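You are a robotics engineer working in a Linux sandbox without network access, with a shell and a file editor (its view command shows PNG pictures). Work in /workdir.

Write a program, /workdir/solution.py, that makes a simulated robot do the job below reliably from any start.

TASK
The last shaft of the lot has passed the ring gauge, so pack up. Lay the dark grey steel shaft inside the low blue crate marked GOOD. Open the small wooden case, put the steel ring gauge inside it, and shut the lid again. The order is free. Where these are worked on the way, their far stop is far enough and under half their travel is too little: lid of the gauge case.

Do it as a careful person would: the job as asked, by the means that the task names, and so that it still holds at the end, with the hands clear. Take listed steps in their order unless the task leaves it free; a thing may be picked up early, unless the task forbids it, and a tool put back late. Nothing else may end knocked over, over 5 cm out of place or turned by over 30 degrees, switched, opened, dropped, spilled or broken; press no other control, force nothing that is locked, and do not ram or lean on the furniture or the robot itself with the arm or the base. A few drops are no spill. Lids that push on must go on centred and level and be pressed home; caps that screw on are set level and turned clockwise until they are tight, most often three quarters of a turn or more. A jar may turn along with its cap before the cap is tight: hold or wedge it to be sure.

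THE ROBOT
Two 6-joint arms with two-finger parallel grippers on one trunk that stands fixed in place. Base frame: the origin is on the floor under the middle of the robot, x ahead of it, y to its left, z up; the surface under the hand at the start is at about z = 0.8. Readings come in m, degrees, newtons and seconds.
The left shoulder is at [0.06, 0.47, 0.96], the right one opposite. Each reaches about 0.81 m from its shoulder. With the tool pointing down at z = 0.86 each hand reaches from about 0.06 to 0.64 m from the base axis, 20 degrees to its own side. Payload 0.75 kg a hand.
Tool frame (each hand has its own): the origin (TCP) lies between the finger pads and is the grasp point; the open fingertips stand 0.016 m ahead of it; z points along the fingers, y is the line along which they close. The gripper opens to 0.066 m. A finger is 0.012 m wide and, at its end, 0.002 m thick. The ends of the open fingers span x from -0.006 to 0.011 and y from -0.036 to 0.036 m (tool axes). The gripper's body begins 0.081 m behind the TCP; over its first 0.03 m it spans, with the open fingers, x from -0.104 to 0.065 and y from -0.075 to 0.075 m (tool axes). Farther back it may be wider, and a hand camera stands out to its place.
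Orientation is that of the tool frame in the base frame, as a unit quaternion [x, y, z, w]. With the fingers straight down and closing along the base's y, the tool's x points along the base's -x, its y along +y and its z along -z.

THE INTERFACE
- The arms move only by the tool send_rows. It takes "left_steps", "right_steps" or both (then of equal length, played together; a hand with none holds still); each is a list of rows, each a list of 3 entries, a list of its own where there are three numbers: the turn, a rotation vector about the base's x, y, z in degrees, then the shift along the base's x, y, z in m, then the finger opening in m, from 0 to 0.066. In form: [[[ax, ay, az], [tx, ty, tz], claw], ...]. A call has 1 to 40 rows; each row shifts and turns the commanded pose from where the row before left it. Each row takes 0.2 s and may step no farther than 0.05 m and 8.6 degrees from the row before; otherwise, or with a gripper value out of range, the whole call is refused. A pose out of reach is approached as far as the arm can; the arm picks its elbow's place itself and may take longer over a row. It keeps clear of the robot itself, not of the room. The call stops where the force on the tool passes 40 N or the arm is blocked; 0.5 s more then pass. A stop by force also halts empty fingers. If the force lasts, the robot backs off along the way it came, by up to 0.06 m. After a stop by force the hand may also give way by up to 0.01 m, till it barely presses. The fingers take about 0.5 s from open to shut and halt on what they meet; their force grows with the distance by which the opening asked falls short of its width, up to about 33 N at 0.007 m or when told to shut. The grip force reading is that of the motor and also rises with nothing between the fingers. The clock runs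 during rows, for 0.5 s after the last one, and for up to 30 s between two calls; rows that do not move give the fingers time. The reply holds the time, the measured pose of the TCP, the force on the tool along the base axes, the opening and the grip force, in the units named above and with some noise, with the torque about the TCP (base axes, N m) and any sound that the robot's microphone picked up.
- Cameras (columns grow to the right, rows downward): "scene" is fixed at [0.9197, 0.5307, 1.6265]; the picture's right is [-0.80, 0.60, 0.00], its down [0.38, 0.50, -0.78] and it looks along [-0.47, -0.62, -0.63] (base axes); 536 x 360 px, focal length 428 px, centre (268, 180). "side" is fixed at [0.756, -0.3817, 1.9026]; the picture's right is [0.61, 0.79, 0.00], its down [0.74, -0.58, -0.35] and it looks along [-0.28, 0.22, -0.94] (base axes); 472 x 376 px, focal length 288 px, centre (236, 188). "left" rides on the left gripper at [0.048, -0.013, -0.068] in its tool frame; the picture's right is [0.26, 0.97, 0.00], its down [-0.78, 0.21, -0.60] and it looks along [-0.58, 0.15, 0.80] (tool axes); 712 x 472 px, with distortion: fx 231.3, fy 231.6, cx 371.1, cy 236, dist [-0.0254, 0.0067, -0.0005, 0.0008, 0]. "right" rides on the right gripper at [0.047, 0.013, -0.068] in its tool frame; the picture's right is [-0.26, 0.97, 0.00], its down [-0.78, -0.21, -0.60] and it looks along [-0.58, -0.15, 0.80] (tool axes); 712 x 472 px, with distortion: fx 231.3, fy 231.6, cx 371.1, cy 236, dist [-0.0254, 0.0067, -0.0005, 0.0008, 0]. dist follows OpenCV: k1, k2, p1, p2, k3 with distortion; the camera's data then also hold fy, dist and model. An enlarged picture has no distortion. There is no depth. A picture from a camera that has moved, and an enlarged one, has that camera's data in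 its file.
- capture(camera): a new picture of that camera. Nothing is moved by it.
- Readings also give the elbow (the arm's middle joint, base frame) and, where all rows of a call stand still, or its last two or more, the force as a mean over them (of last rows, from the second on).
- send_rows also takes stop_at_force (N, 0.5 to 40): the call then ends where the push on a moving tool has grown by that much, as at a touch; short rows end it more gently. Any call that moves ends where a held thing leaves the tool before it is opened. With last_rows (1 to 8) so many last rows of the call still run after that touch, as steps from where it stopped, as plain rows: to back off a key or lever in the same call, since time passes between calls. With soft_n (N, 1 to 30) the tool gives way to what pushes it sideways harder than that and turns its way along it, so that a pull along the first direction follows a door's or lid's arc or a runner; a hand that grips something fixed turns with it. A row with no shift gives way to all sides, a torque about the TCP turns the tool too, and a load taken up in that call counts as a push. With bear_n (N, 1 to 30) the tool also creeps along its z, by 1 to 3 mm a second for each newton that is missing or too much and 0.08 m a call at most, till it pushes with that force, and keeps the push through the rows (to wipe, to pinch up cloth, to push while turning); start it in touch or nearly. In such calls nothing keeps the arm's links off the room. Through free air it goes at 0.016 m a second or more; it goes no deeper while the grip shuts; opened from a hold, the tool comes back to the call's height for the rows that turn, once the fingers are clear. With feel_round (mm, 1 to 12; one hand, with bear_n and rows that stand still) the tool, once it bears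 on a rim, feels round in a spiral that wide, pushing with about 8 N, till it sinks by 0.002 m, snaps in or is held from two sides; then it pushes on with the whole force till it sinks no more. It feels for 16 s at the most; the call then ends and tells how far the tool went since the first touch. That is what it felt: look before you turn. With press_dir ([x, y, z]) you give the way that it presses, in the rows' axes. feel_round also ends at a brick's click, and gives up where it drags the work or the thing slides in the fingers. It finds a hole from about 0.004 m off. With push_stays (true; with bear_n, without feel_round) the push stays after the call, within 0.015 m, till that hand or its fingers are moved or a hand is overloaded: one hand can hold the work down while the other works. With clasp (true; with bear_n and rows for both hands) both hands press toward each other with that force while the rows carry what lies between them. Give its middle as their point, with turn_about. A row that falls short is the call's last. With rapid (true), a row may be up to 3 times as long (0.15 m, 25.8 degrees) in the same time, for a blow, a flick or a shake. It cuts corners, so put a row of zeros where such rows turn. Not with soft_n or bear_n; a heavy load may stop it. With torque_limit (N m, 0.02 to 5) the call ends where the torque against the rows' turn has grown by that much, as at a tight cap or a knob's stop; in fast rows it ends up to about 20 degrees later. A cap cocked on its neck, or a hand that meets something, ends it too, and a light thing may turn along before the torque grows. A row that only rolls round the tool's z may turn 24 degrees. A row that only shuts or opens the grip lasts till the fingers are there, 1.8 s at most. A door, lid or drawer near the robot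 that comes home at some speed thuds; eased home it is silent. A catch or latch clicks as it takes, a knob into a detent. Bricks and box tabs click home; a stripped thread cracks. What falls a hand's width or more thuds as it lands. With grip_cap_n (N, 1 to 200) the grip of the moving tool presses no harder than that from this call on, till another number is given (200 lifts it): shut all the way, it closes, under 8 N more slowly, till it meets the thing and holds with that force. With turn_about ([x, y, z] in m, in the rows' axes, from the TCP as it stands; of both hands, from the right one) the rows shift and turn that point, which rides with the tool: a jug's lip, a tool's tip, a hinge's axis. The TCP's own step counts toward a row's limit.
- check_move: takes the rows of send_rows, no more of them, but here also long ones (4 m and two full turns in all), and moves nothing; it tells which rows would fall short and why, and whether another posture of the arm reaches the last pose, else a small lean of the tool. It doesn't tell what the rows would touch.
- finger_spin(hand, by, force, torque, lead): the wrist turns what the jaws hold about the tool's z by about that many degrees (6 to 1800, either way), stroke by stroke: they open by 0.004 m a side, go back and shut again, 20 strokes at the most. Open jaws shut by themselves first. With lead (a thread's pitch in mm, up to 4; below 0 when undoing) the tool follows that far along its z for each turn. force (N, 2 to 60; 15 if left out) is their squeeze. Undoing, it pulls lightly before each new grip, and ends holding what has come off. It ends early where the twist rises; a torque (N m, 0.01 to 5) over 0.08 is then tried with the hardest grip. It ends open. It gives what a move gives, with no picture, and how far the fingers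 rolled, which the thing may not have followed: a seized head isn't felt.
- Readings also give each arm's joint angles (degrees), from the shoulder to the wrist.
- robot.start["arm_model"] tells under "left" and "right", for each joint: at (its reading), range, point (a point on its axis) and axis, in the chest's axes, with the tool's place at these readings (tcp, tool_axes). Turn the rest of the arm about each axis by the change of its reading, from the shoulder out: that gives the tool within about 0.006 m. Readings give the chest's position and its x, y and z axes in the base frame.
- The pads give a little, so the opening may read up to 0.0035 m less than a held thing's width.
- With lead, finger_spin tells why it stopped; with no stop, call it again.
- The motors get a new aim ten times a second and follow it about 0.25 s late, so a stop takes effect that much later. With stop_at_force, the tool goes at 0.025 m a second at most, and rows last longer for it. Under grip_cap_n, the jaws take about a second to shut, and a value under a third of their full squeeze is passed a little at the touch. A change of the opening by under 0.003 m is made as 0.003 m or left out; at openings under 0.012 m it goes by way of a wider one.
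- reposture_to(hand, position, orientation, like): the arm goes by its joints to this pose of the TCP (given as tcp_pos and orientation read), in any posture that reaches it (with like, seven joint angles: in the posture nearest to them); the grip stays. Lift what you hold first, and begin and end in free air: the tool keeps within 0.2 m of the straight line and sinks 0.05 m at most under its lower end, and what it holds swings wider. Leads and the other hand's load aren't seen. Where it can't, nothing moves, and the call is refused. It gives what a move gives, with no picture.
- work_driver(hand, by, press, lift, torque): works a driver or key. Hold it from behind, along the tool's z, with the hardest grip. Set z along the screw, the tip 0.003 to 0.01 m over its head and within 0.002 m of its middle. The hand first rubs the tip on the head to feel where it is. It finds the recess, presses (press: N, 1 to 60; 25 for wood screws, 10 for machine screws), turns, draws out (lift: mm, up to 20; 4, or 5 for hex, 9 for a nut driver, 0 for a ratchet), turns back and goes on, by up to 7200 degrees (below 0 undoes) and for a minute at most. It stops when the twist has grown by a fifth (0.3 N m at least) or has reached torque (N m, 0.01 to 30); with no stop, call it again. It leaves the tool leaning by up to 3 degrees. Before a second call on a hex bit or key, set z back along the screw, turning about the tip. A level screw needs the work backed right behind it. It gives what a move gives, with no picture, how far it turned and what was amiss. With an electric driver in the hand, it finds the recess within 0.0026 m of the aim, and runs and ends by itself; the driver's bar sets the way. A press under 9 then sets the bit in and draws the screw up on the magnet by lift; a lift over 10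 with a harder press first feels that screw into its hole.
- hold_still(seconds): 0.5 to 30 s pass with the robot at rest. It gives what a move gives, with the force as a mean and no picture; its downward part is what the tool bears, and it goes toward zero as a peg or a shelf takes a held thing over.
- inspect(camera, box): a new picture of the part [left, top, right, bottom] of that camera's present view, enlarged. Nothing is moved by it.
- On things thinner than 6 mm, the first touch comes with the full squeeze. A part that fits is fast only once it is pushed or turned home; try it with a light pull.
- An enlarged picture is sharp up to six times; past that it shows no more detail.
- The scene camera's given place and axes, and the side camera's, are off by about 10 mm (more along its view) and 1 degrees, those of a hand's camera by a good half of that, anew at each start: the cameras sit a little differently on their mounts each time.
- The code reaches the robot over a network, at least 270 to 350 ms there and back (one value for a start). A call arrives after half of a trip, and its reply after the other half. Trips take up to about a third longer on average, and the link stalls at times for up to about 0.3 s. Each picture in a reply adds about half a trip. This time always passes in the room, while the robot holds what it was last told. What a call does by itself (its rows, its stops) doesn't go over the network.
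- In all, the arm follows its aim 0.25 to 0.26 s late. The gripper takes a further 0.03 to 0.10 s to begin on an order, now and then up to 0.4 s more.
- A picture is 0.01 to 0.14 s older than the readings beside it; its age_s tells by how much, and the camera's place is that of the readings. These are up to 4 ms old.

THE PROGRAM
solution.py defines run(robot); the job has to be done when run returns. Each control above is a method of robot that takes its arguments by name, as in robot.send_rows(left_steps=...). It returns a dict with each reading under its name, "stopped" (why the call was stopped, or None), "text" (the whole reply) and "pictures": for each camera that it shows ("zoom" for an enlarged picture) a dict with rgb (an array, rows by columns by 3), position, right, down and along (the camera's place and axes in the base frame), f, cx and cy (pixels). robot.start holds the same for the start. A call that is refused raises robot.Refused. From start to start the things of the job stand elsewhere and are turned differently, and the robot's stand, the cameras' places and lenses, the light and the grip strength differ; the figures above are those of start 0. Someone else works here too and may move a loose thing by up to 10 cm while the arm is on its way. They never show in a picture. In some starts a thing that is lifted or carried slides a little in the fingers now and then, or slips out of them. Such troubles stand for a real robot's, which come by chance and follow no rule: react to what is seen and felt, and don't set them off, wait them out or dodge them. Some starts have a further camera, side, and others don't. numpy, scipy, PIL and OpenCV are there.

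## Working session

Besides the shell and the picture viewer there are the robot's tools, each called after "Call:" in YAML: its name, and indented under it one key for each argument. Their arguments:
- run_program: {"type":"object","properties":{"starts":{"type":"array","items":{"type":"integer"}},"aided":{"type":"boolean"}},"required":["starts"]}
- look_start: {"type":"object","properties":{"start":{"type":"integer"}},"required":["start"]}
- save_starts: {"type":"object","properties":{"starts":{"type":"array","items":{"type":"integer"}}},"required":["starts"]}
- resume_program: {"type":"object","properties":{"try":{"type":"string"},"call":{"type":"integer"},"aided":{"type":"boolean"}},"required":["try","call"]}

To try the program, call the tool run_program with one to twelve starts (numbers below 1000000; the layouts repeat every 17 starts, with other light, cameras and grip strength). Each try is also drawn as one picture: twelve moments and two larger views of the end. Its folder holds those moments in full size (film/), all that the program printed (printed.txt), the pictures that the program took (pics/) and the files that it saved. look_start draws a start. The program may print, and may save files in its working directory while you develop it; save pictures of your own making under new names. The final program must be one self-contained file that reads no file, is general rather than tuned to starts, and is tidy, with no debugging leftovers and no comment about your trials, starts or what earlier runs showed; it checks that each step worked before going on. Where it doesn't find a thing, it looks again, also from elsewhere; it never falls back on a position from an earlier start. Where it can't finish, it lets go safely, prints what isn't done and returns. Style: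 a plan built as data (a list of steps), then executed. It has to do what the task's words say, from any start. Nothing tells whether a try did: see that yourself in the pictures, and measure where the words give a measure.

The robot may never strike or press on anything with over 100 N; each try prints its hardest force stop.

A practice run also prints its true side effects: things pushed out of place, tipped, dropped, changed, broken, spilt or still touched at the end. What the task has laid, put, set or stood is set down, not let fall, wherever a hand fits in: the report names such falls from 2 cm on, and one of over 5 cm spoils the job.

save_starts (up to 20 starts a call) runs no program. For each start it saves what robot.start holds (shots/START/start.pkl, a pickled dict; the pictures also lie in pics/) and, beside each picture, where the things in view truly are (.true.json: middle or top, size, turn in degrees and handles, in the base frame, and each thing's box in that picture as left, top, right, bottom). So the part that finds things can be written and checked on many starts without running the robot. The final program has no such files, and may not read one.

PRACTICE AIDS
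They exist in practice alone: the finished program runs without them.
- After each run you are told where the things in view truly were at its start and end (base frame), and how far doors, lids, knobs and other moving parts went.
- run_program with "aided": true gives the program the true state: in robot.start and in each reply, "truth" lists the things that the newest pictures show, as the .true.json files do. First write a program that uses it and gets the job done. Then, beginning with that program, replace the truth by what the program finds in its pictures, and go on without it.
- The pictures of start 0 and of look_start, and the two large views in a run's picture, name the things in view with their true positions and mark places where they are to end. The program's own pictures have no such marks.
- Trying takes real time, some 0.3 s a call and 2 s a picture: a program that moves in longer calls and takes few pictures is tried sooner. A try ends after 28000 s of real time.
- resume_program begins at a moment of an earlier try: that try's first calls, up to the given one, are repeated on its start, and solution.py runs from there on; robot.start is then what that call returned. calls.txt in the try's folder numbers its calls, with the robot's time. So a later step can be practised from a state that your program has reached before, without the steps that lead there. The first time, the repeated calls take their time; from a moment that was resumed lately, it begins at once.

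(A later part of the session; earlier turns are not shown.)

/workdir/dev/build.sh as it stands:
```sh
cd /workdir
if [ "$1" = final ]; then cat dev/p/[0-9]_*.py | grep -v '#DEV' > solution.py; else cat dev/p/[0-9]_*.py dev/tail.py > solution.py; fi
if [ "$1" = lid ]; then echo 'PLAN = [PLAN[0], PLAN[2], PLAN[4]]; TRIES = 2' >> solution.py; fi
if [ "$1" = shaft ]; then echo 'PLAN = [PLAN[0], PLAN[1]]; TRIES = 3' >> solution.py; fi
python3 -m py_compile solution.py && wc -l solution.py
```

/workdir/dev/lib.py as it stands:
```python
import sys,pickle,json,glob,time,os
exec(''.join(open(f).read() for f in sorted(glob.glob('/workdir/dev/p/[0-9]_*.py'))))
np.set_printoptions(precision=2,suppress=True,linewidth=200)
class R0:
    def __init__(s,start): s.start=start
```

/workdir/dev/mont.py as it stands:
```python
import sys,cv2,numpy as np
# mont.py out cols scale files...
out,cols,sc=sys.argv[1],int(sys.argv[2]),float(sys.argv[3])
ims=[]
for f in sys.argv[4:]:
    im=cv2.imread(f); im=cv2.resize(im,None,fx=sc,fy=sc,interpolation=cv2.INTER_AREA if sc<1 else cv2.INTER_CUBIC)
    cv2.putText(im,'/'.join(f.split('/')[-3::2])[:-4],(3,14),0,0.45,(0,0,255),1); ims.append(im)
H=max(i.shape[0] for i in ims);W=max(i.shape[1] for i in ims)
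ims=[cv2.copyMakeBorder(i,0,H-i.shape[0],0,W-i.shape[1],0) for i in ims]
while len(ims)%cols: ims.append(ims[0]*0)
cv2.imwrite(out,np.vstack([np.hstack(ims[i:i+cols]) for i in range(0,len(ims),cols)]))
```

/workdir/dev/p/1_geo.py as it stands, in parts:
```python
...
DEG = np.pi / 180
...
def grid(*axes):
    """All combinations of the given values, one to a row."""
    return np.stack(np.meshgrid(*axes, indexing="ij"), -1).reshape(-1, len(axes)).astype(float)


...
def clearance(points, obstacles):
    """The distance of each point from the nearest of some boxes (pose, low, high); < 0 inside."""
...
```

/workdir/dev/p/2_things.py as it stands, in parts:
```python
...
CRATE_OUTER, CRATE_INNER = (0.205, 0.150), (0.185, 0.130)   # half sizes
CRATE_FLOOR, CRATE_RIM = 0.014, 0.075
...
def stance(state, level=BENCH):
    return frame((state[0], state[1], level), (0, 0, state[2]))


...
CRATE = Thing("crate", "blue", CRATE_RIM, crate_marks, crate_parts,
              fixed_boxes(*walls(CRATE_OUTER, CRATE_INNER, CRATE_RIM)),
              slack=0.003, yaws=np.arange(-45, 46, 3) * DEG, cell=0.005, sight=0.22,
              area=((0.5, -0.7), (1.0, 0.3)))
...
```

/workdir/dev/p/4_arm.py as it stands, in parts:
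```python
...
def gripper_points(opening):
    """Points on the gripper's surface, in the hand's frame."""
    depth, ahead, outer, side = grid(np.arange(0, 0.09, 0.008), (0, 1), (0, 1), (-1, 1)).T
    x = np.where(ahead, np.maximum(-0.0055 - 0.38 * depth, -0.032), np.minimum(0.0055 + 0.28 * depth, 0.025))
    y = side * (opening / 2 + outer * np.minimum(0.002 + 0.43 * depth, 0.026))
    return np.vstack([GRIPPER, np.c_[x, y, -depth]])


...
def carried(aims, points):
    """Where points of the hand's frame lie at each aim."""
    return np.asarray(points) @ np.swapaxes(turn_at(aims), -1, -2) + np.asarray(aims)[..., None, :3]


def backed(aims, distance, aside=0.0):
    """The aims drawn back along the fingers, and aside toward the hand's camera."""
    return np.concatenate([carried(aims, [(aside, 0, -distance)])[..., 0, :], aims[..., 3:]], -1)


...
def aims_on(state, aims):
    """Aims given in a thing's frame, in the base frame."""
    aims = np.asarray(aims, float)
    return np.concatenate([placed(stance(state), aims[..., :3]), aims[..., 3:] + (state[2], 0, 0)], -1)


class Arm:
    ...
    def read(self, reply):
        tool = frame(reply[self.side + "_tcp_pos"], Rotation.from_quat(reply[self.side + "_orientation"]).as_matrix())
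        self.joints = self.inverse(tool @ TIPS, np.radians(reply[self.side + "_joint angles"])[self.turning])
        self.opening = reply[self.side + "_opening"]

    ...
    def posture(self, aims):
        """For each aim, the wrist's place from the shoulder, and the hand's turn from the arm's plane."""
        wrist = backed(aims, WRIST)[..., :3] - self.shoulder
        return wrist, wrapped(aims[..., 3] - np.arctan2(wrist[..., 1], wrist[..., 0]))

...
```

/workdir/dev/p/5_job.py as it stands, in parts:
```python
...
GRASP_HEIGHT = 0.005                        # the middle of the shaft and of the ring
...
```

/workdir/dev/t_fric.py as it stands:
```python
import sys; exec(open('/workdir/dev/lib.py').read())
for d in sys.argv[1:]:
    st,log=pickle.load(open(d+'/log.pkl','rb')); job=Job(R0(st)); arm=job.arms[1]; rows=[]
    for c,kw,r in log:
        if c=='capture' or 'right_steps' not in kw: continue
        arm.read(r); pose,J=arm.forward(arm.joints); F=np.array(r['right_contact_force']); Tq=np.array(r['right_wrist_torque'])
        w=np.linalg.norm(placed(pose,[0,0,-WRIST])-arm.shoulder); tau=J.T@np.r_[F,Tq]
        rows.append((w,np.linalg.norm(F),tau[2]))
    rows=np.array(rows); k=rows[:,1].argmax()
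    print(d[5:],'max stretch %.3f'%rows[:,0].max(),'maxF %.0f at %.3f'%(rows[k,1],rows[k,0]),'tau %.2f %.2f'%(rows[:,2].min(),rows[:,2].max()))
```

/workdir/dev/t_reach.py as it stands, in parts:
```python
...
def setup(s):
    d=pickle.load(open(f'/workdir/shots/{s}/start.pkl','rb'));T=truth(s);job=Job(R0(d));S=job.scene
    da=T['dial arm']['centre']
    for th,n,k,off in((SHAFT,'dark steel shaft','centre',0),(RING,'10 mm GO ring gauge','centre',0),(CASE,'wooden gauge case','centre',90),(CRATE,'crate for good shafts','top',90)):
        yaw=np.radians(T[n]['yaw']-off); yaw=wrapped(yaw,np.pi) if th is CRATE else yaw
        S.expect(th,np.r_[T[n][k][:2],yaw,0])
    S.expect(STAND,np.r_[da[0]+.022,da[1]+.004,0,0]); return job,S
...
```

View /workdir/dev/a.png

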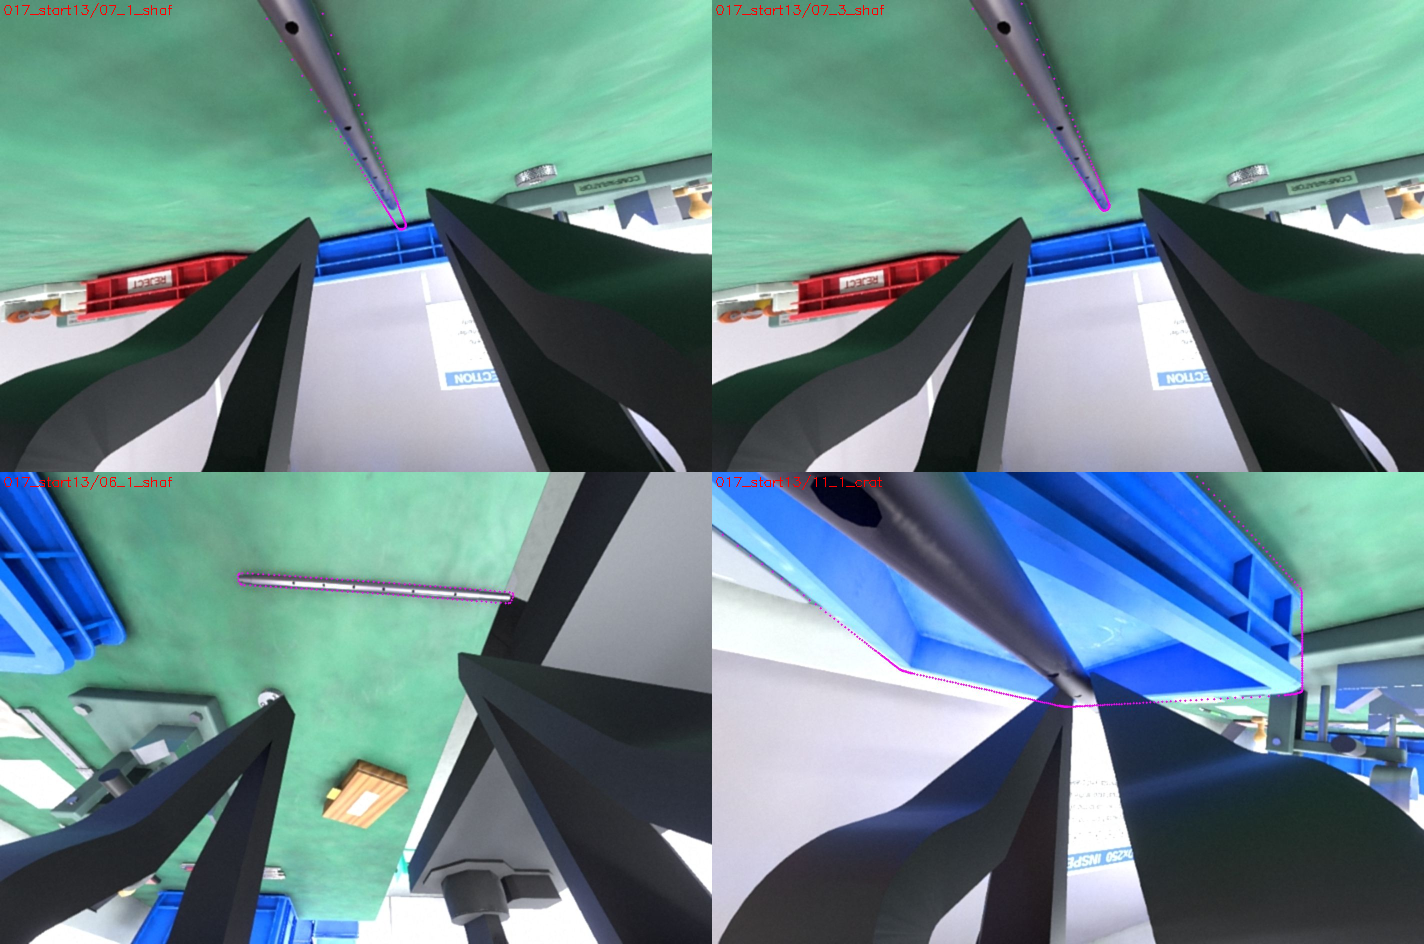

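```bash
cd /workdir; export OMP_NUM_THREADS=1 OPENBLAS_NUM_THREADS=1
cat > dev/t_b13.py <<'EOF'
import sys; A=sys.argv; sys.argv=A[:1]; exec(open('/workdir/dev/t_reach.py').read())
job,S=setup(int(A[1])); arm=job.arms[1]; pts=gripper_points(0.024); body=pts[pts[:,2]<-0.05]
obs=[(stance(S[CRATE])@p,l,h) for p,l,h in CRATE.solids(0)]+[(stance(S[CRATE]),(-0.185,-0.13,0),(-0.149,0.13,0.024)),(stance(S[CRATE]),(-0.185,-0.13,0),(0.185,0.13,0.014))]
for res in (0.03,0.0):
  for p in (40,45,50,55):
    o=''
    for up in (0,0.006,0.012,0.018):
        aims=grid(np.arange(-0.09,0.0,0.005),np.arange(-0.08,0.021,0.01),[CRATE_FLOOR+GRASP_HEIGHT+up],np.arange(-60,61,5)*DEG,np.arange(-30,31,5)*DEG,[p*DEG])
        ends=np.abs(aims[:,:2])+0.125*np.abs([np.cos(aims[:,3]),np.sin(aims[:,3])]).T; spare=(np.subtract(CRATE_INNER,(res,0))-ends).min(1)
        aims=backed(aims[spare>0.015],-GRASP_HEIGHT); th=aims_on(S[CRATE],aims)
        st=np.linalg.norm(arm.posture(th)[0],axis=1); best=None
        for k in np.argsort(st):
            if st[k]>0.603: break
            c=clearance(carried(th[k],body),obs).min()
            if c>0.007: best=k;break
        o+=' | '+('-' if best is None else '%.3f %s %s'%(st[k],np.round(aims[k,:2]*1000).astype(int),np.round(np.degrees(aims[k,3:5])).astype(int)))
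    print(res,p,o,flush=True)
EOF
timeout 550 python3 dev/t_b13.py 13
```

```text
0.03 40  | 0.591 [-42 -19] [ 45 -20] | 0.587 [-36 -29] [ 40 -25] | 0.583 [-36 -29] [ 40 -30] | 0.583 [-36 -29] [ 40 -30]
0.03 45  | 0.586 [-42 -18] [ 45 -15] | 0.581 [-37 -29] [ 40 -20] | 0.576 [-36 -29] [ 40 -25] | 0.572 [-36 -29] [ 40 -30]
0.03 50  | 0.593 [-37   2] [40 -5] | 0.578 [-37 -18] [ 40 -15] | 0.574 [-36 -18] [ 40 -20] | 0.567 [-36 -29] [ 40 -25]
0.03 55  | - | - | 0.578 [-31  -8] [ 35 -10] | 0.567 [-26 -39] [ 30 -20]
0.0 40  | 0.578 [-47 -60] [ 25 -20] | 0.577 [-46 -60] [ 25 -25] | 0.576 [-46 -30] [-25  30] | 0.576 [-46 -30] [-25  30]
0.0 45  | 0.582 [-52  -9] [25  0] | 0.573 [-46 -39] [ 25 -15] | 0.568 [-41 -50] [ 30 -25] | 0.568 [-41 -50] [ 30 -25]
0.0 50  | 0.588 [-26 -40] [0 5] | 0.578 [-36 -19] [10 10] | 0.570 [-36 -29] [ 35 -20] | 0.561 [-41 -60] [ 20 -20]
0.0 55  | - | - | 0.572 [-31 -19] [10 10] | 0.563 [-41 -29] [10  0]
```

Call:
run_program:
  starts: [47,64,81,98]
  aided: true

```text
start 47: the program ran to its end; ended at 77 s after 29 calls; force stops 0; side effects: none; picture: runs/018_start47/film.png
truly, at the start (base frame, m): dark steel shaft middle [0.344, -0.127, 0.805], turned -179.0 degrees; crate for good shafts top [0.797, -0.198, 0.814], turned 91.0 degrees; lid of the gauge case middle [0.336, 0.191, 0.824], turned to -0.0 degrees (shut 0.0, open 105.0); 10 mm GO ring gauge middle [0.46, 0.009, 0.805], turned -56.0 degrees; gauge case top [0.335, 0.191, 0.806], turned 66.0 degrees; dial arm middle [0.588, 0.116, 0.925], turned to -0.0 degrees (shut 0.0, open 100.0); dial plunger middle [0.575, 0.12, 0.874], slid to -0.0 (shut 0.0, open 0.008); wooden gauge case middle [0.335, 0.191, 0.81], turned 66.0 degrees; steel shaft middle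 [0.622, -0.2, 0.819], turned 91.0 degrees; steel shaft middle [0.632, -0.2, 0.819], turned 91.0 degrees; steel shaft middle [0.642, -0.2, 0.819], turned 91.0 degrees
truly, at the end (base frame, m): dark steel shaft middle [0.775, -0.218, 0.819], turned -140.0 degrees; crate for good shafts top [0.797, -0.198, 0.814], turned 91.0 degrees; lid of the gauge case middle [0.336, 0.191, 0.824], turned to -0.0 degrees (shut 0.0, open 105.0); 10 mm GO ring gauge middle [0.46, 0.009, 0.805], turned -56.0 degrees; gauge case top [0.335, 0.191, 0.806], turned 66.0 degrees; steel shaft middle [0.622, -0.2, 0.819], turned 91.0 degrees; steel shaft middle [0.632, -0.2, 0.819], turned 91.0 degrees; steel shaft middle [0.642, -0.2, 0.819], turned 91.0 degrees; crate for good shafts middle [0.797, -0.198, 0.837], turned 91.0 degrees; reject crate middle [0.62, -0.54, 0.837], turned -90.0 degrees; wooden gauge case middle [0.335, 0.191, 0.81], turned 66.0 degrees; steel shaft middle [0.651, 0.544, 0.805], turned 180.0 degrees; dial arm middle [0.588, 0.116, 0.925], turned to -0.0 degrees (shut 0.0, open 100.0); steel shaft middle [0.647, 0.575, 0.805], turned 180.0 degrees; steel shaft middle [0.66, 0.554, 0.805], turned 180.0 degrees; digital scale tare button middle [0.804, -0.595, 0.819], slid to -0.0 (shut 0.0, open 0.002)
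truly, parts that move: lid of the gauge case turns from 0 (shut) to 105 (open) degrees: -0 at the start, -0 to -0 on the way, -0 at the end; dial arm turns from 0 (shut) to 100 (open) degrees: -0 at the start, -0 to -0 on the way, -0 at the end; dial plunger slides from 0 (shut) to 8 (open) mm: -0 at the start, -0 to -0 on the way, -0 at the end; dial needle turns from 0 (shut) to 576 (open) degrees: -0.1 at the start, -0.1 to -0.1 on the way, -0.1 at the end; digital scale tare button slides from 0 (shut) to 2 (open) mm: -0 at the start, -0 to -0 on the way, -0 at the end

start 64: the program ran to its end; ended at 73 s after 29 calls; force stops 0; side effects: none; picture: runs/018_start64/film.png
truly, at the start (base frame, m): dark steel shaft middle [0.344, -0.127, 0.805], turned -179.0 degrees; crate for good shafts top [0.797, -0.198, 0.814], turned 91.0 degrees; lid of the gauge case middle [0.336, 0.191, 0.824], turned to -0.0 degrees (shut 0.0, open 105.0); 10 mm GO ring gauge middle [0.46, 0.009, 0.805], turned -56.0 degrees; gauge case top [0.335, 0.191, 0.806], turned 66.0 degrees; wooden gauge case middle [0.335, 0.191, 0.81], turned 66.0 degrees; dial arm middle [0.588, 0.116, 0.925], turned to -0.0 degrees (shut 0.0, open 100.0); dial plunger middle [0.575, 0.12, 0.874], slid to -0.0 (shut 0.0, open 0.008); steel shaft middle [0.622, -0.2, 0.819], turned 91.0 degrees; steel shaft middle [0.632, -0.2, 0.819], turned 91.0 degrees; steel shaft middle [0.642, -0.2, 0.819], turned 91.0 degrees
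truly, at the end (base frame, m): dark steel shaft middle [0.77, -0.216, 0.819], turned -139.0 degrees; crate for good shafts top [0.797, -0.198, 0.814], turned 91.0 degrees; lid of the gauge case middle [0.336, 0.191, 0.824], turned to -0.0 degrees (shut 0.0, open 105.0); 10 mm GO ring gauge middle [0.46, 0.009, 0.805], turned -56.0 degrees; gauge case top [0.335, 0.191, 0.806], turned 66.0 degrees; steel shaft middle [0.622, -0.2, 0.819], turned 91.0 degrees; steel shaft middle [0.632, -0.2, 0.819], turned 91.0 degrees; steel shaft middle [0.642, -0.2, 0.819], turned 91.0 degrees; crate for good shafts middle [0.797, -0.198, 0.837], turned 91.0 degrees; reject crate middle [0.62, -0.54, 0.837], turned -90.0 degrees; wooden gauge case middle [0.335, 0.191, 0.81], turned 66.0 degrees; steel shaft middle [0.651, 0.544, 0.805], turned -180.0 degrees; dial arm middle [0.588, 0.116, 0.925], turned to -0.0 degrees (shut 0.0, open 100.0); steel shaft middle [0.647, 0.575, 0.805], turned 180.0 degrees; steel shaft middle [0.659, 0.554, 0.805], turned -180.0 degrees; red-marked steel shaft middle [0.662, 0.565, 0.805], turned -180.0 degrees
truly, parts that move: lid of the gauge case turns from 0 (shut) to 105 (open) degrees: -0 at the start, -0 to -0 on the way, -0 at the end; dial arm turns from 0 (shut) to 100 (open) degrees: -0 at the start, -0 to -0 on the way, -0 at the end; dial plunger slides from 0 (shut) to 8 (open) mm: -0 at the start, -0 to -0 on the way, -0 at the end; dial needle turns from 0 (shut) to 576 (open) degrees: -0.1 at the start, -0.1 to -0.1 on the way, -0.1 at the end; digital scale tare button slides from 0 (shut) to 2 (open) mm: -0 at the start, -0 to -0 on the way, -0 at the end

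start 81: the program ran to its end; ended at 130 s after 46 calls; force stops 0; side effects: none; picture: runs/018_start81/film.png
truly, at the start (base frame, m): dark steel shaft middle [0.344, -0.127, 0.805], turned -179.0 degrees; crate for good shafts top [0.797, -0.198, 0.814], turned 91.0 degrees; lid of the gauge case middle [0.336, 0.191, 0.824], turned to -0.0 degrees (shut 0.0, open 105.0); 10 mm GO ring gauge middle [0.46, 0.009, 0.805], turned -56.0 degrees; gauge case top [0.335, 0.191, 0.806], turned 66.0 degrees; wooden gauge case middle [0.335, 0.191, 0.81], turned 66.0 degrees; dial arm middle [0.588, 0.116, 0.925], turned to -0.0 degrees (shut 0.0, open 100.0); steel shaft middle [0.622, -0.2, 0.819], turned 91.0 degrees; steel shaft middle [0.632, -0.2, 0.819], turned 91.0 degrees; steel shaft middle [0.642, -0.2, 0.819], turned 91.0 degrees
truly, at the end (base frame, m): dark steel shaft middle [0.344, -0.127, 0.805], turned -179.0 degrees; crate for good shafts top [0.797, -0.198, 0.814], turned 91.0 degrees; lid of the gauge case middle [0.336, 0.191, 0.824], turned to -0.0 degrees (shut 0.0, open 105.0); 10 mm GO ring gauge middle [0.46, 0.009, 0.805], turned -56.0 degrees; gauge case top [0.335, 0.191, 0.806], turned 66.0 degrees; wooden gauge case middle [0.335, 0.191, 0.81], turned 66.0 degrees; dial arm middle [0.588, 0.116, 0.925], turned to -0.0 degrees (shut 0.0, open 100.0); steel shaft middle [0.651, 0.544, 0.805], turned 180.0 degrees; steel shaft middle [0.647, 0.575, 0.805], turned 180.0 degrees; steel shaft middle [0.622, -0.2, 0.819], turned 91.0 degrees; steel shaft middle [0.66, 0.554, 0.805], turned 180.0 degrees; red-marked steel shaft middle [0.662, 0.565, 0.805], turned 180.0 degrees; steel shaft middle [0.648,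 0.595, 0.805], turned 180.0 degrees; steel shaft middle [0.632, -0.2, 0.819], turned 91.0 degrees; steel shaft middle [0.647, 0.606, 0.805], turned 180.0 degrees; steel shaft middle [0.662, 0.585, 0.805], turned 180.0 degrees
truly, parts that move: lid of the gauge case turns from 0 (shut) to 105 (open) degrees: -0 at the start, -0 to -0 on the way, -0 at the end; dial arm turns from 0 (shut) to 100 (open) degrees: -0 at the start, -0 to -0 on the way, -0 at the end; dial plunger slides from 0 (shut) to 8 (open) mm: -0 at the start, -0 to -0 on the way, -0 at the end; dial needle turns from 0 (shut) to 576 (open) degrees: -0.1 at the start, -0.1 to -0.1 on the way, -0.1 at the end
lay the shaft in the crate: the fingers missed the shaft
lay the shaft in the crate: the fingers missed the shaft
lay the shaft in the crate: the shaft has been moved
Not done: lay the shaft in the crate

start 98: the program ran to its end; ended at 77 s after 29 calls; force stops 0; side effects: none; picture: runs/018_start98/film.png
truly, at the start (base frame, m): dark steel shaft middle [0.344, -0.127, 0.805], turned -179.0 degrees; crate for good shafts top [0.797, -0.198, 0.814], turned 91.0 degrees; lid of the gauge case middle [0.336, 0.191, 0.824], turned to -0.0 degrees (shut 0.0, open 105.0); 10 mm GO ring gauge middle [0.46, 0.009, 0.805], turned -56.0 degrees; gauge case top [0.335, 0.191, 0.806], turned 66.0 degrees; wooden gauge case middle [0.335, 0.191, 0.81], turned 66.0 degrees; dial arm middle [0.588, 0.116, 0.925], turned to -0.0 degrees (shut 0.0, open 100.0); dial plunger middle [0.575, 0.12, 0.874], slid to -0.0 (shut 0.0, open 0.008); steel shaft middle [0.622, -0.2, 0.819], turned 91.0 degrees; steel shaft middle [0.632, -0.2, 0.819], turned 91.0 degrees; steel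 shaft middle [0.642, -0.2, 0.819], turned 91.0 degrees
truly, at the end (base frame, m): dark steel shaft middle [0.77, -0.219, 0.819], turned -140.0 degrees; crate for good shafts top [0.797, -0.198, 0.814], turned 91.0 degrees; lid of the gauge case middle [0.336, 0.191, 0.824], turned to -0.0 degrees (shut 0.0, open 105.0); 10 mm GO ring gauge middle [0.46, 0.009, 0.805], turned -56.0 degrees; gauge case top [0.335, 0.191, 0.806], turned 66.0 degrees; steel shaft middle [0.642, -0.2, 0.819], turned 91.0 degrees; steel shaft middle [0.632, -0.2, 0.819], turned 91.0 degrees; steel shaft middle [0.622, -0.2, 0.819], turned 91.0 degrees; crate for good shafts middle [0.797, -0.198, 0.837], turned 91.0 degrees; reject crate middle [0.62, -0.54, 0.837], turned -90.0 degrees; wooden gauge case middle [0.335, 0.191, 0.81], turned 66.0 degrees; dial arm middle [0.588, 0.116, 0.925], turned to -0.0 degrees (shut 0.0, open 100.0); digital scale tare button middle [0.804, -0.595, 0.819], slid to -0.0 (shut 0.0, open 0.002); digital scale middle [0.89, -0.54, 0.809], turned -90.0 degrees; steel shaft middle [0.651, 0.544, 0.805], turned -180.0 degrees; cotton rag middle [0.879, 0.034, 0.804], its own corners [[0.805, 0.106, 0.801], [0.807, -0.041, 0.801], [0.949, -0.033, 0.806], [0.949, 0.11, 0.802]], 87% lying open
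truly, parts that move: lid of the gauge case turns from 0 (shut) to 105 (open) degrees: -0 at the start, -0 to -0 on the way, -0 at the end; dial arm turns from 0 (shut) to 100 (open) degrees: -0 at the start, -0 to -0 on the way, -0 at the end; dial plunger slides from 0 (shut) to 8 (open) mm: -0 at the start, -0 to -0 on the way, -0 at the end; digital scale tare button slides from 0 (shut) to 2 (open) mm: -0 at the start, -0 to -0 on the way, -0 at the end; dial needle turns from 0 (shut) to 576 (open) degrees: -0.1 at the start, -0.1 to -0.1 on the way, -0.1 at the end
```

```bash
cd /workdir; export OMP_NUM_THREADS=1 OPENBLAS_NUM_THREADS=1; python3 dev/t_fric.py runs/018_*; grep -E "^berth|^route" runs/018_*/out.txt; head -20 runs/018_start81/out.txt | cut -c1-150; awk '/STEP lay/{f=1} f' runs/018_start81/out.txt | cut -c1-170 | sed 's/  */ /g; s/\[ /[/g' | head -42; ls runs/018_start81/ov;  python3 dev/mont.py dev/a.png 2 0.5 runs/018_start81/ov/0[6789]_1_shaf.jpg
```

```text
018_start47 max stretch 0.593 maxF 25 at 0.539 tau -6.84 5.14
018_start64 max stretch 0.591 maxF 25 at 0.537 tau -6.96 4.76
018_start81 max stretch 0.546 maxF 23 at 0.525 tau -4.16 6.72
018_start98 max stretch 0.595 maxF 29 at 0.555 tau -7.24 6.19
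runs/018_start47/out.txt:route 14.6 right 45 crate
runs/018_start47/out.txt:berth 11.0 [-26.5 -18.7  15.7] [ 40. -20.  45.]
runs/018_start64/out.txt:route 16.3 right 45 crate
runs/018_start64/out.txt:berth 12.4 [-31.5 -18.7  15.7] [ 40. -20.  45.]
runs/018_start81/out.txt:route 16.3 right 45 crate
runs/018_start81/out.txt:route 20.5 right 45 crate
runs/018_start81/out.txt:route 21.1 right 45 crate
runs/018_start98/out.txt:route 15.0 right 45 crate
runs/018_start98/out.txt:berth 11.4 [-26.5 -18.7  15.7] [ 40. -20.  45.]
STEP look over the bench
  t3 c1 l -> [330 423 1000 | 0 0 0] e [-1.   0.5 -1.5] F [ 0 -1  6] op 65.9   
  mount left 1.0
  t10 c3 r -> [330 -423 1000 | 0 0 0] e [-1.2  0.2  1.2] F [2 2 7] op 65.9   
  mount right 0.9861111111111112
  search shaft 0.95 [ 328. -124.] 2 0
  search shaft 0.66 [ 332. -116.] 2 0
  search ring gauge 0.92 [436.  15.] 0 0
  search ring gauge 0.95 [450.  21.] 0 0
  search case 0.85 [309. 198.] 152 0
  search case 0.94 [327. 207.] 152 0
  search crate 0.33 [ 780. -190.] 0 0
  search crate 1.00 [ 790. -190.] 0 0
  search dial stand 0.54 [564. 124.] 5 0
  search dial stand 0.94 [608. 128.] 0 0
  t19 c7 r -> [565 -276 974 | 21 0 12] e [-0.8  1.2  5.4] F [12  4  6] op 65.9   
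M#5_1 r crate free 1.00 at [ 799.6 -199.9] yaw -0.3 off [ 2.6 -1.9] -1.3 dz -5.8
  search crate 0.75 [ 805. -195.] -3 0
M#5_2 r crate free 1.00 at [ 802.6 -204.7] yaw -0.8 off [ 5.6 -6.7] -1.8 dz -5.8
STEP lay the shaft in the crate
STEP lay the shaft in the crate
 t26 c9 r -> [331 -104 970 | 82 0 0] e [0.8 -1.5 -8.4] F [3 3 6] op 65.9 
M#6_1 r shaft free 0.89 at [333.7 -121.9] yaw 0.2 off [-10.3 5.1] -0.8 dz -3.5
 search shaft 0.85 [346. -124.] 0 0
M#6_2 r shaft free 0.90 at [336.9 -122.9] yaw 0.0 off [-7.1 4.1] -1.0 dz -2.9
route 16.3 right 45 crate
grasp 3.3 [0. 0. 45.]
 grip r (0.044,) op 43.9 gf 0.0 F [-4 -3 -4] [331 -104 956 | 82 0 -1] 
 t42 c12 r -> [302 -122 837 | 0 0 45] e [-0. -0.1 4.8] F [1 4 6] op 43.9 
M#7_1 r shaft stay 0.75 at [340.7 -115.3] yaw 2.5 off [-3.3 11.7] 1.5 dz -4.6
M#7_2 r shaft free 0.76 at [353.4 -122.7] yaw 2.9 off [9.4 4.3] 1.9 dz -2.0
 search shaft 0.67 [328. -124.] 2 0
M#7_3 r shaft free 0.76 at [352.9 -122.6] yaw 3.0 off [8.9 4.4] 2.0 dz -2.0
 t45 c14 r -> [330 -116 816 | 2 0 45] e [1.1 -0.9 0. ] F [-2 1 5] op 43.9 
M#8_1 r shaft stay 0.78 at [340.8 -115.1] yaw 2.7 off [-3.2 11.9] 1.7 dz 0.6
M#8_2 r shaft free 0.81 at [349.7 -115.8] yaw 4.3 off [5.7 11.2] 3.3 dz 3.0
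 search shaft 0.54 [405. -265.] 87 0
M#8_3 r shaft free 0.64 at [402.1 -263.5] yaw 83.3 off [58.1 -136.5] 82.3 dz -2.4
 t48 c16 r -> [344 -115 818 | 3 0 45] e [0.9 2. 1.4] F [-4 -6 4] op 43.9 
 t50 c17 r -> [344 -115 804 | 3 0 45] e [0.7 -0.6 0.3] F [1 4 6] op 43.9 G 
 INHAND teel shaft [10.9 -0.5 21.6] at [344. -127. 805.] [0.8, 0.81] t 51.3
 grip r (0,) op 0.0 gf 24.6 F [2 8 -2] [344 -115 803 | 2 0 45] 
lay the shaft in the crate: the fingers missed the shaft
 grip r (0.02,) op 20.2 gf 0.0 F [0 -6 -1] [344 -116 804 | 2 0 45] 
 t54 c20 r -> [344 -116 854 | 2 0 45] e [-0.1 0.9 0. ] F [0 -1 -10] op 20.2 
 t61 c21 r -> [344 -95 970 | 82 0 0] e [-0.2 0.4 -2. ] F [-12 -16 -6] op 20.2 
 grip r (0.066,) op 65.9 gf 0.1 F [7 9 4] [344 -95 968 | 81 0 -0] 
M#9_1 r shaft stay 0.89 at [341.5 -114.5] yaw 2.7 off [-2.5 12.5] 1.7 dz -0.0
route 20.5 right 45 crate
grasp 3.3 [0. 0. 45.]
 grip r (0.044,) op 43.9 gf 0.0 F [2 3 1] [345 -96 968 | 82 0 -0] 
 t78 c25 r -> [310 -116 837 | 3 0 45] e [-1.8 0.7 1.4] F [0 4 6] op 43.9 
M#10_1 r shaft stay 0.72 at [343.2 -112.9] yaw 3.4 off [-0.8 14.1] 2.4 dz -2.1
M#10_2 r shaft free 0.75 at [359.8 -113.1] yaw 4.2 off [15.8 13.9] 3.2 dz -0.2
 search shaft 0.63 [317. -117.] 3 0
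M#10_3 r shaft free 0.76 at [349.1 -113.1] yaw 4.5 off [5.1 13.9] 3.5 dz -1.5
 t81 c27 r -> [333 -114 816 | 3 0 45] e [1.7 -0.6 1.7] F [-5 -8 4] op 43.9 
M#11_1 r shaft stay 0.76 at [343.1 -113.1] yaw 3.5 off [-0.9 13.9] 2.5 dz 1.1
M#11_2 r shaft free 0.81 at [351.2 -113.3] yaw 4.9 off [7.2 13.7] 3.9 dz 3.1
 search shaft 0.54 [477. 7.] 18 0
M#11_3 r shaft free 0.57 at [472.7 5. ] yaw 16.7 off [128.7 132. ] 15.7 dz -2.6
 t84 c29 r -> [355 -113 818 | 5 0 45] e [-0.5 -1.2 0.3] F [-6 -11 5] op 43.9 
05_1_crat.jpg
05_2_crat.jpg
06_1_shaf.jpg
06_2_shaf.jpg
07_1_shaf.jpg
07_2_shaf.jpg
07_3_shaf.jpg
08_1_shaf.jpg
08_2_shaf.jpg
08_3_shaf.jpg
09_1_shaf.jpg
10_1_shaf.jpg
10_2_shaf.jpg
10_3_shaf.jpg
11_1_shaf.jpg
11_2_shaf.jpg
11_3_shaf.jpg
12_1_shaf.jpg
13_1_shaf.jpg
13_2_shaf.jpg
13_3_shaf.jpg
14_1_shaf.jpg
14_2_shaf.jpg
```

View /workdir/dev/a.png

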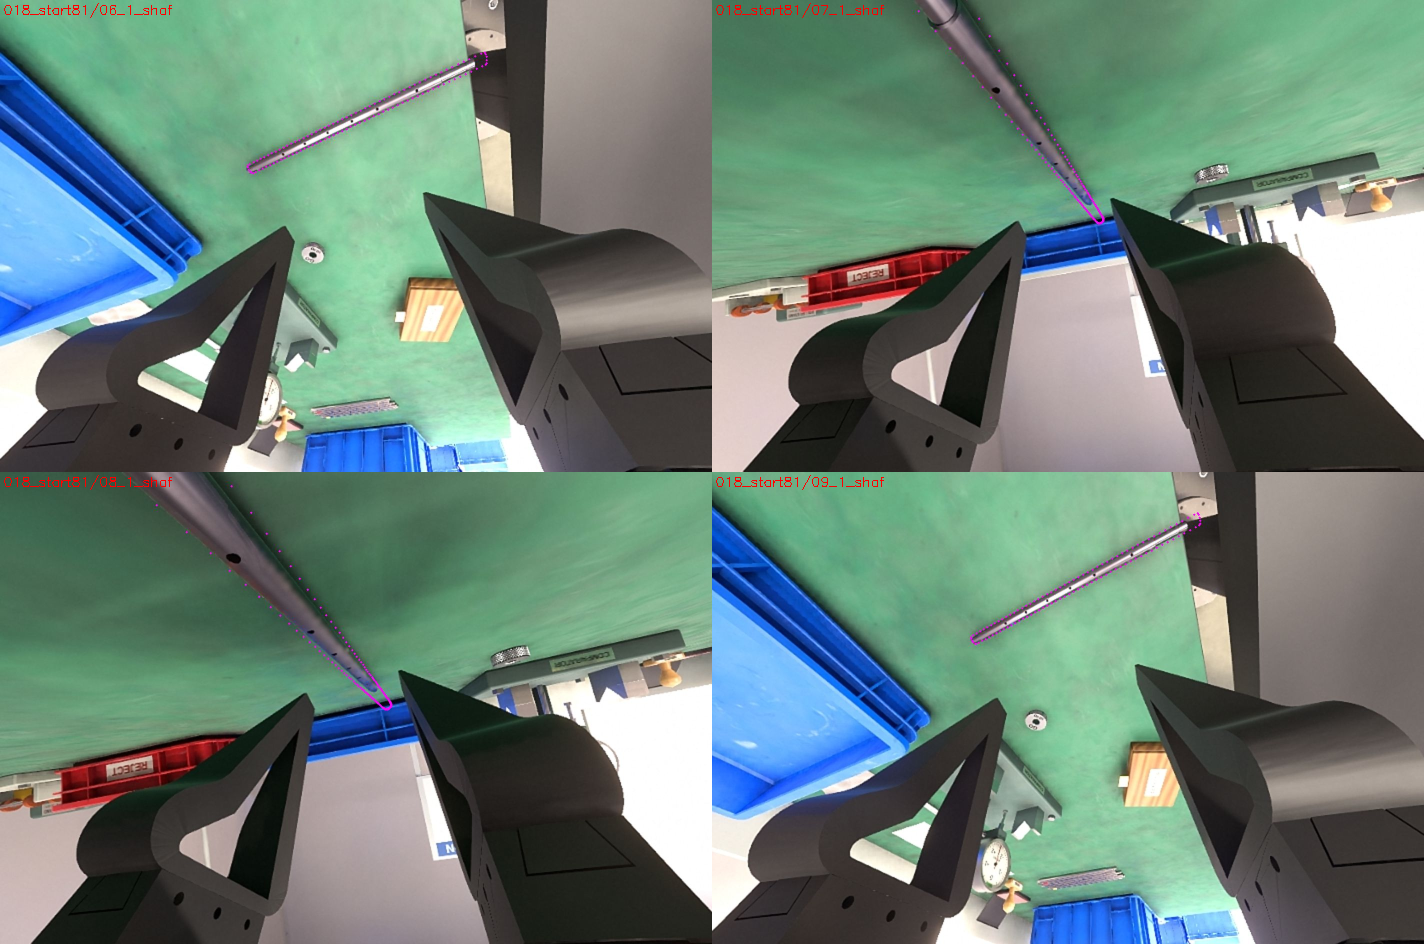

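```bash
cd /workdir; export OMP_NUM_THREADS=1 OPENBLAS_NUM_THREADS=1
bash dev/build.sh; R="runs/018_start81 runs/017_start13 runs/018_start47 runs/015_start1 runs/015_start6 runs/015_start8 runs/015_start14"
(time python3 dev/relook.py $R) > /tmp/base.txt 2>&1; tail -4 /tmp/base.txt; wc -l /tmp/base.txt; cp -r dev/p /tmp/p_before
```

```text
1303 solution.py

real	2m47.160s
user	2m45.295s
sys	0m2.119s
127 /tmp/base.txt
```

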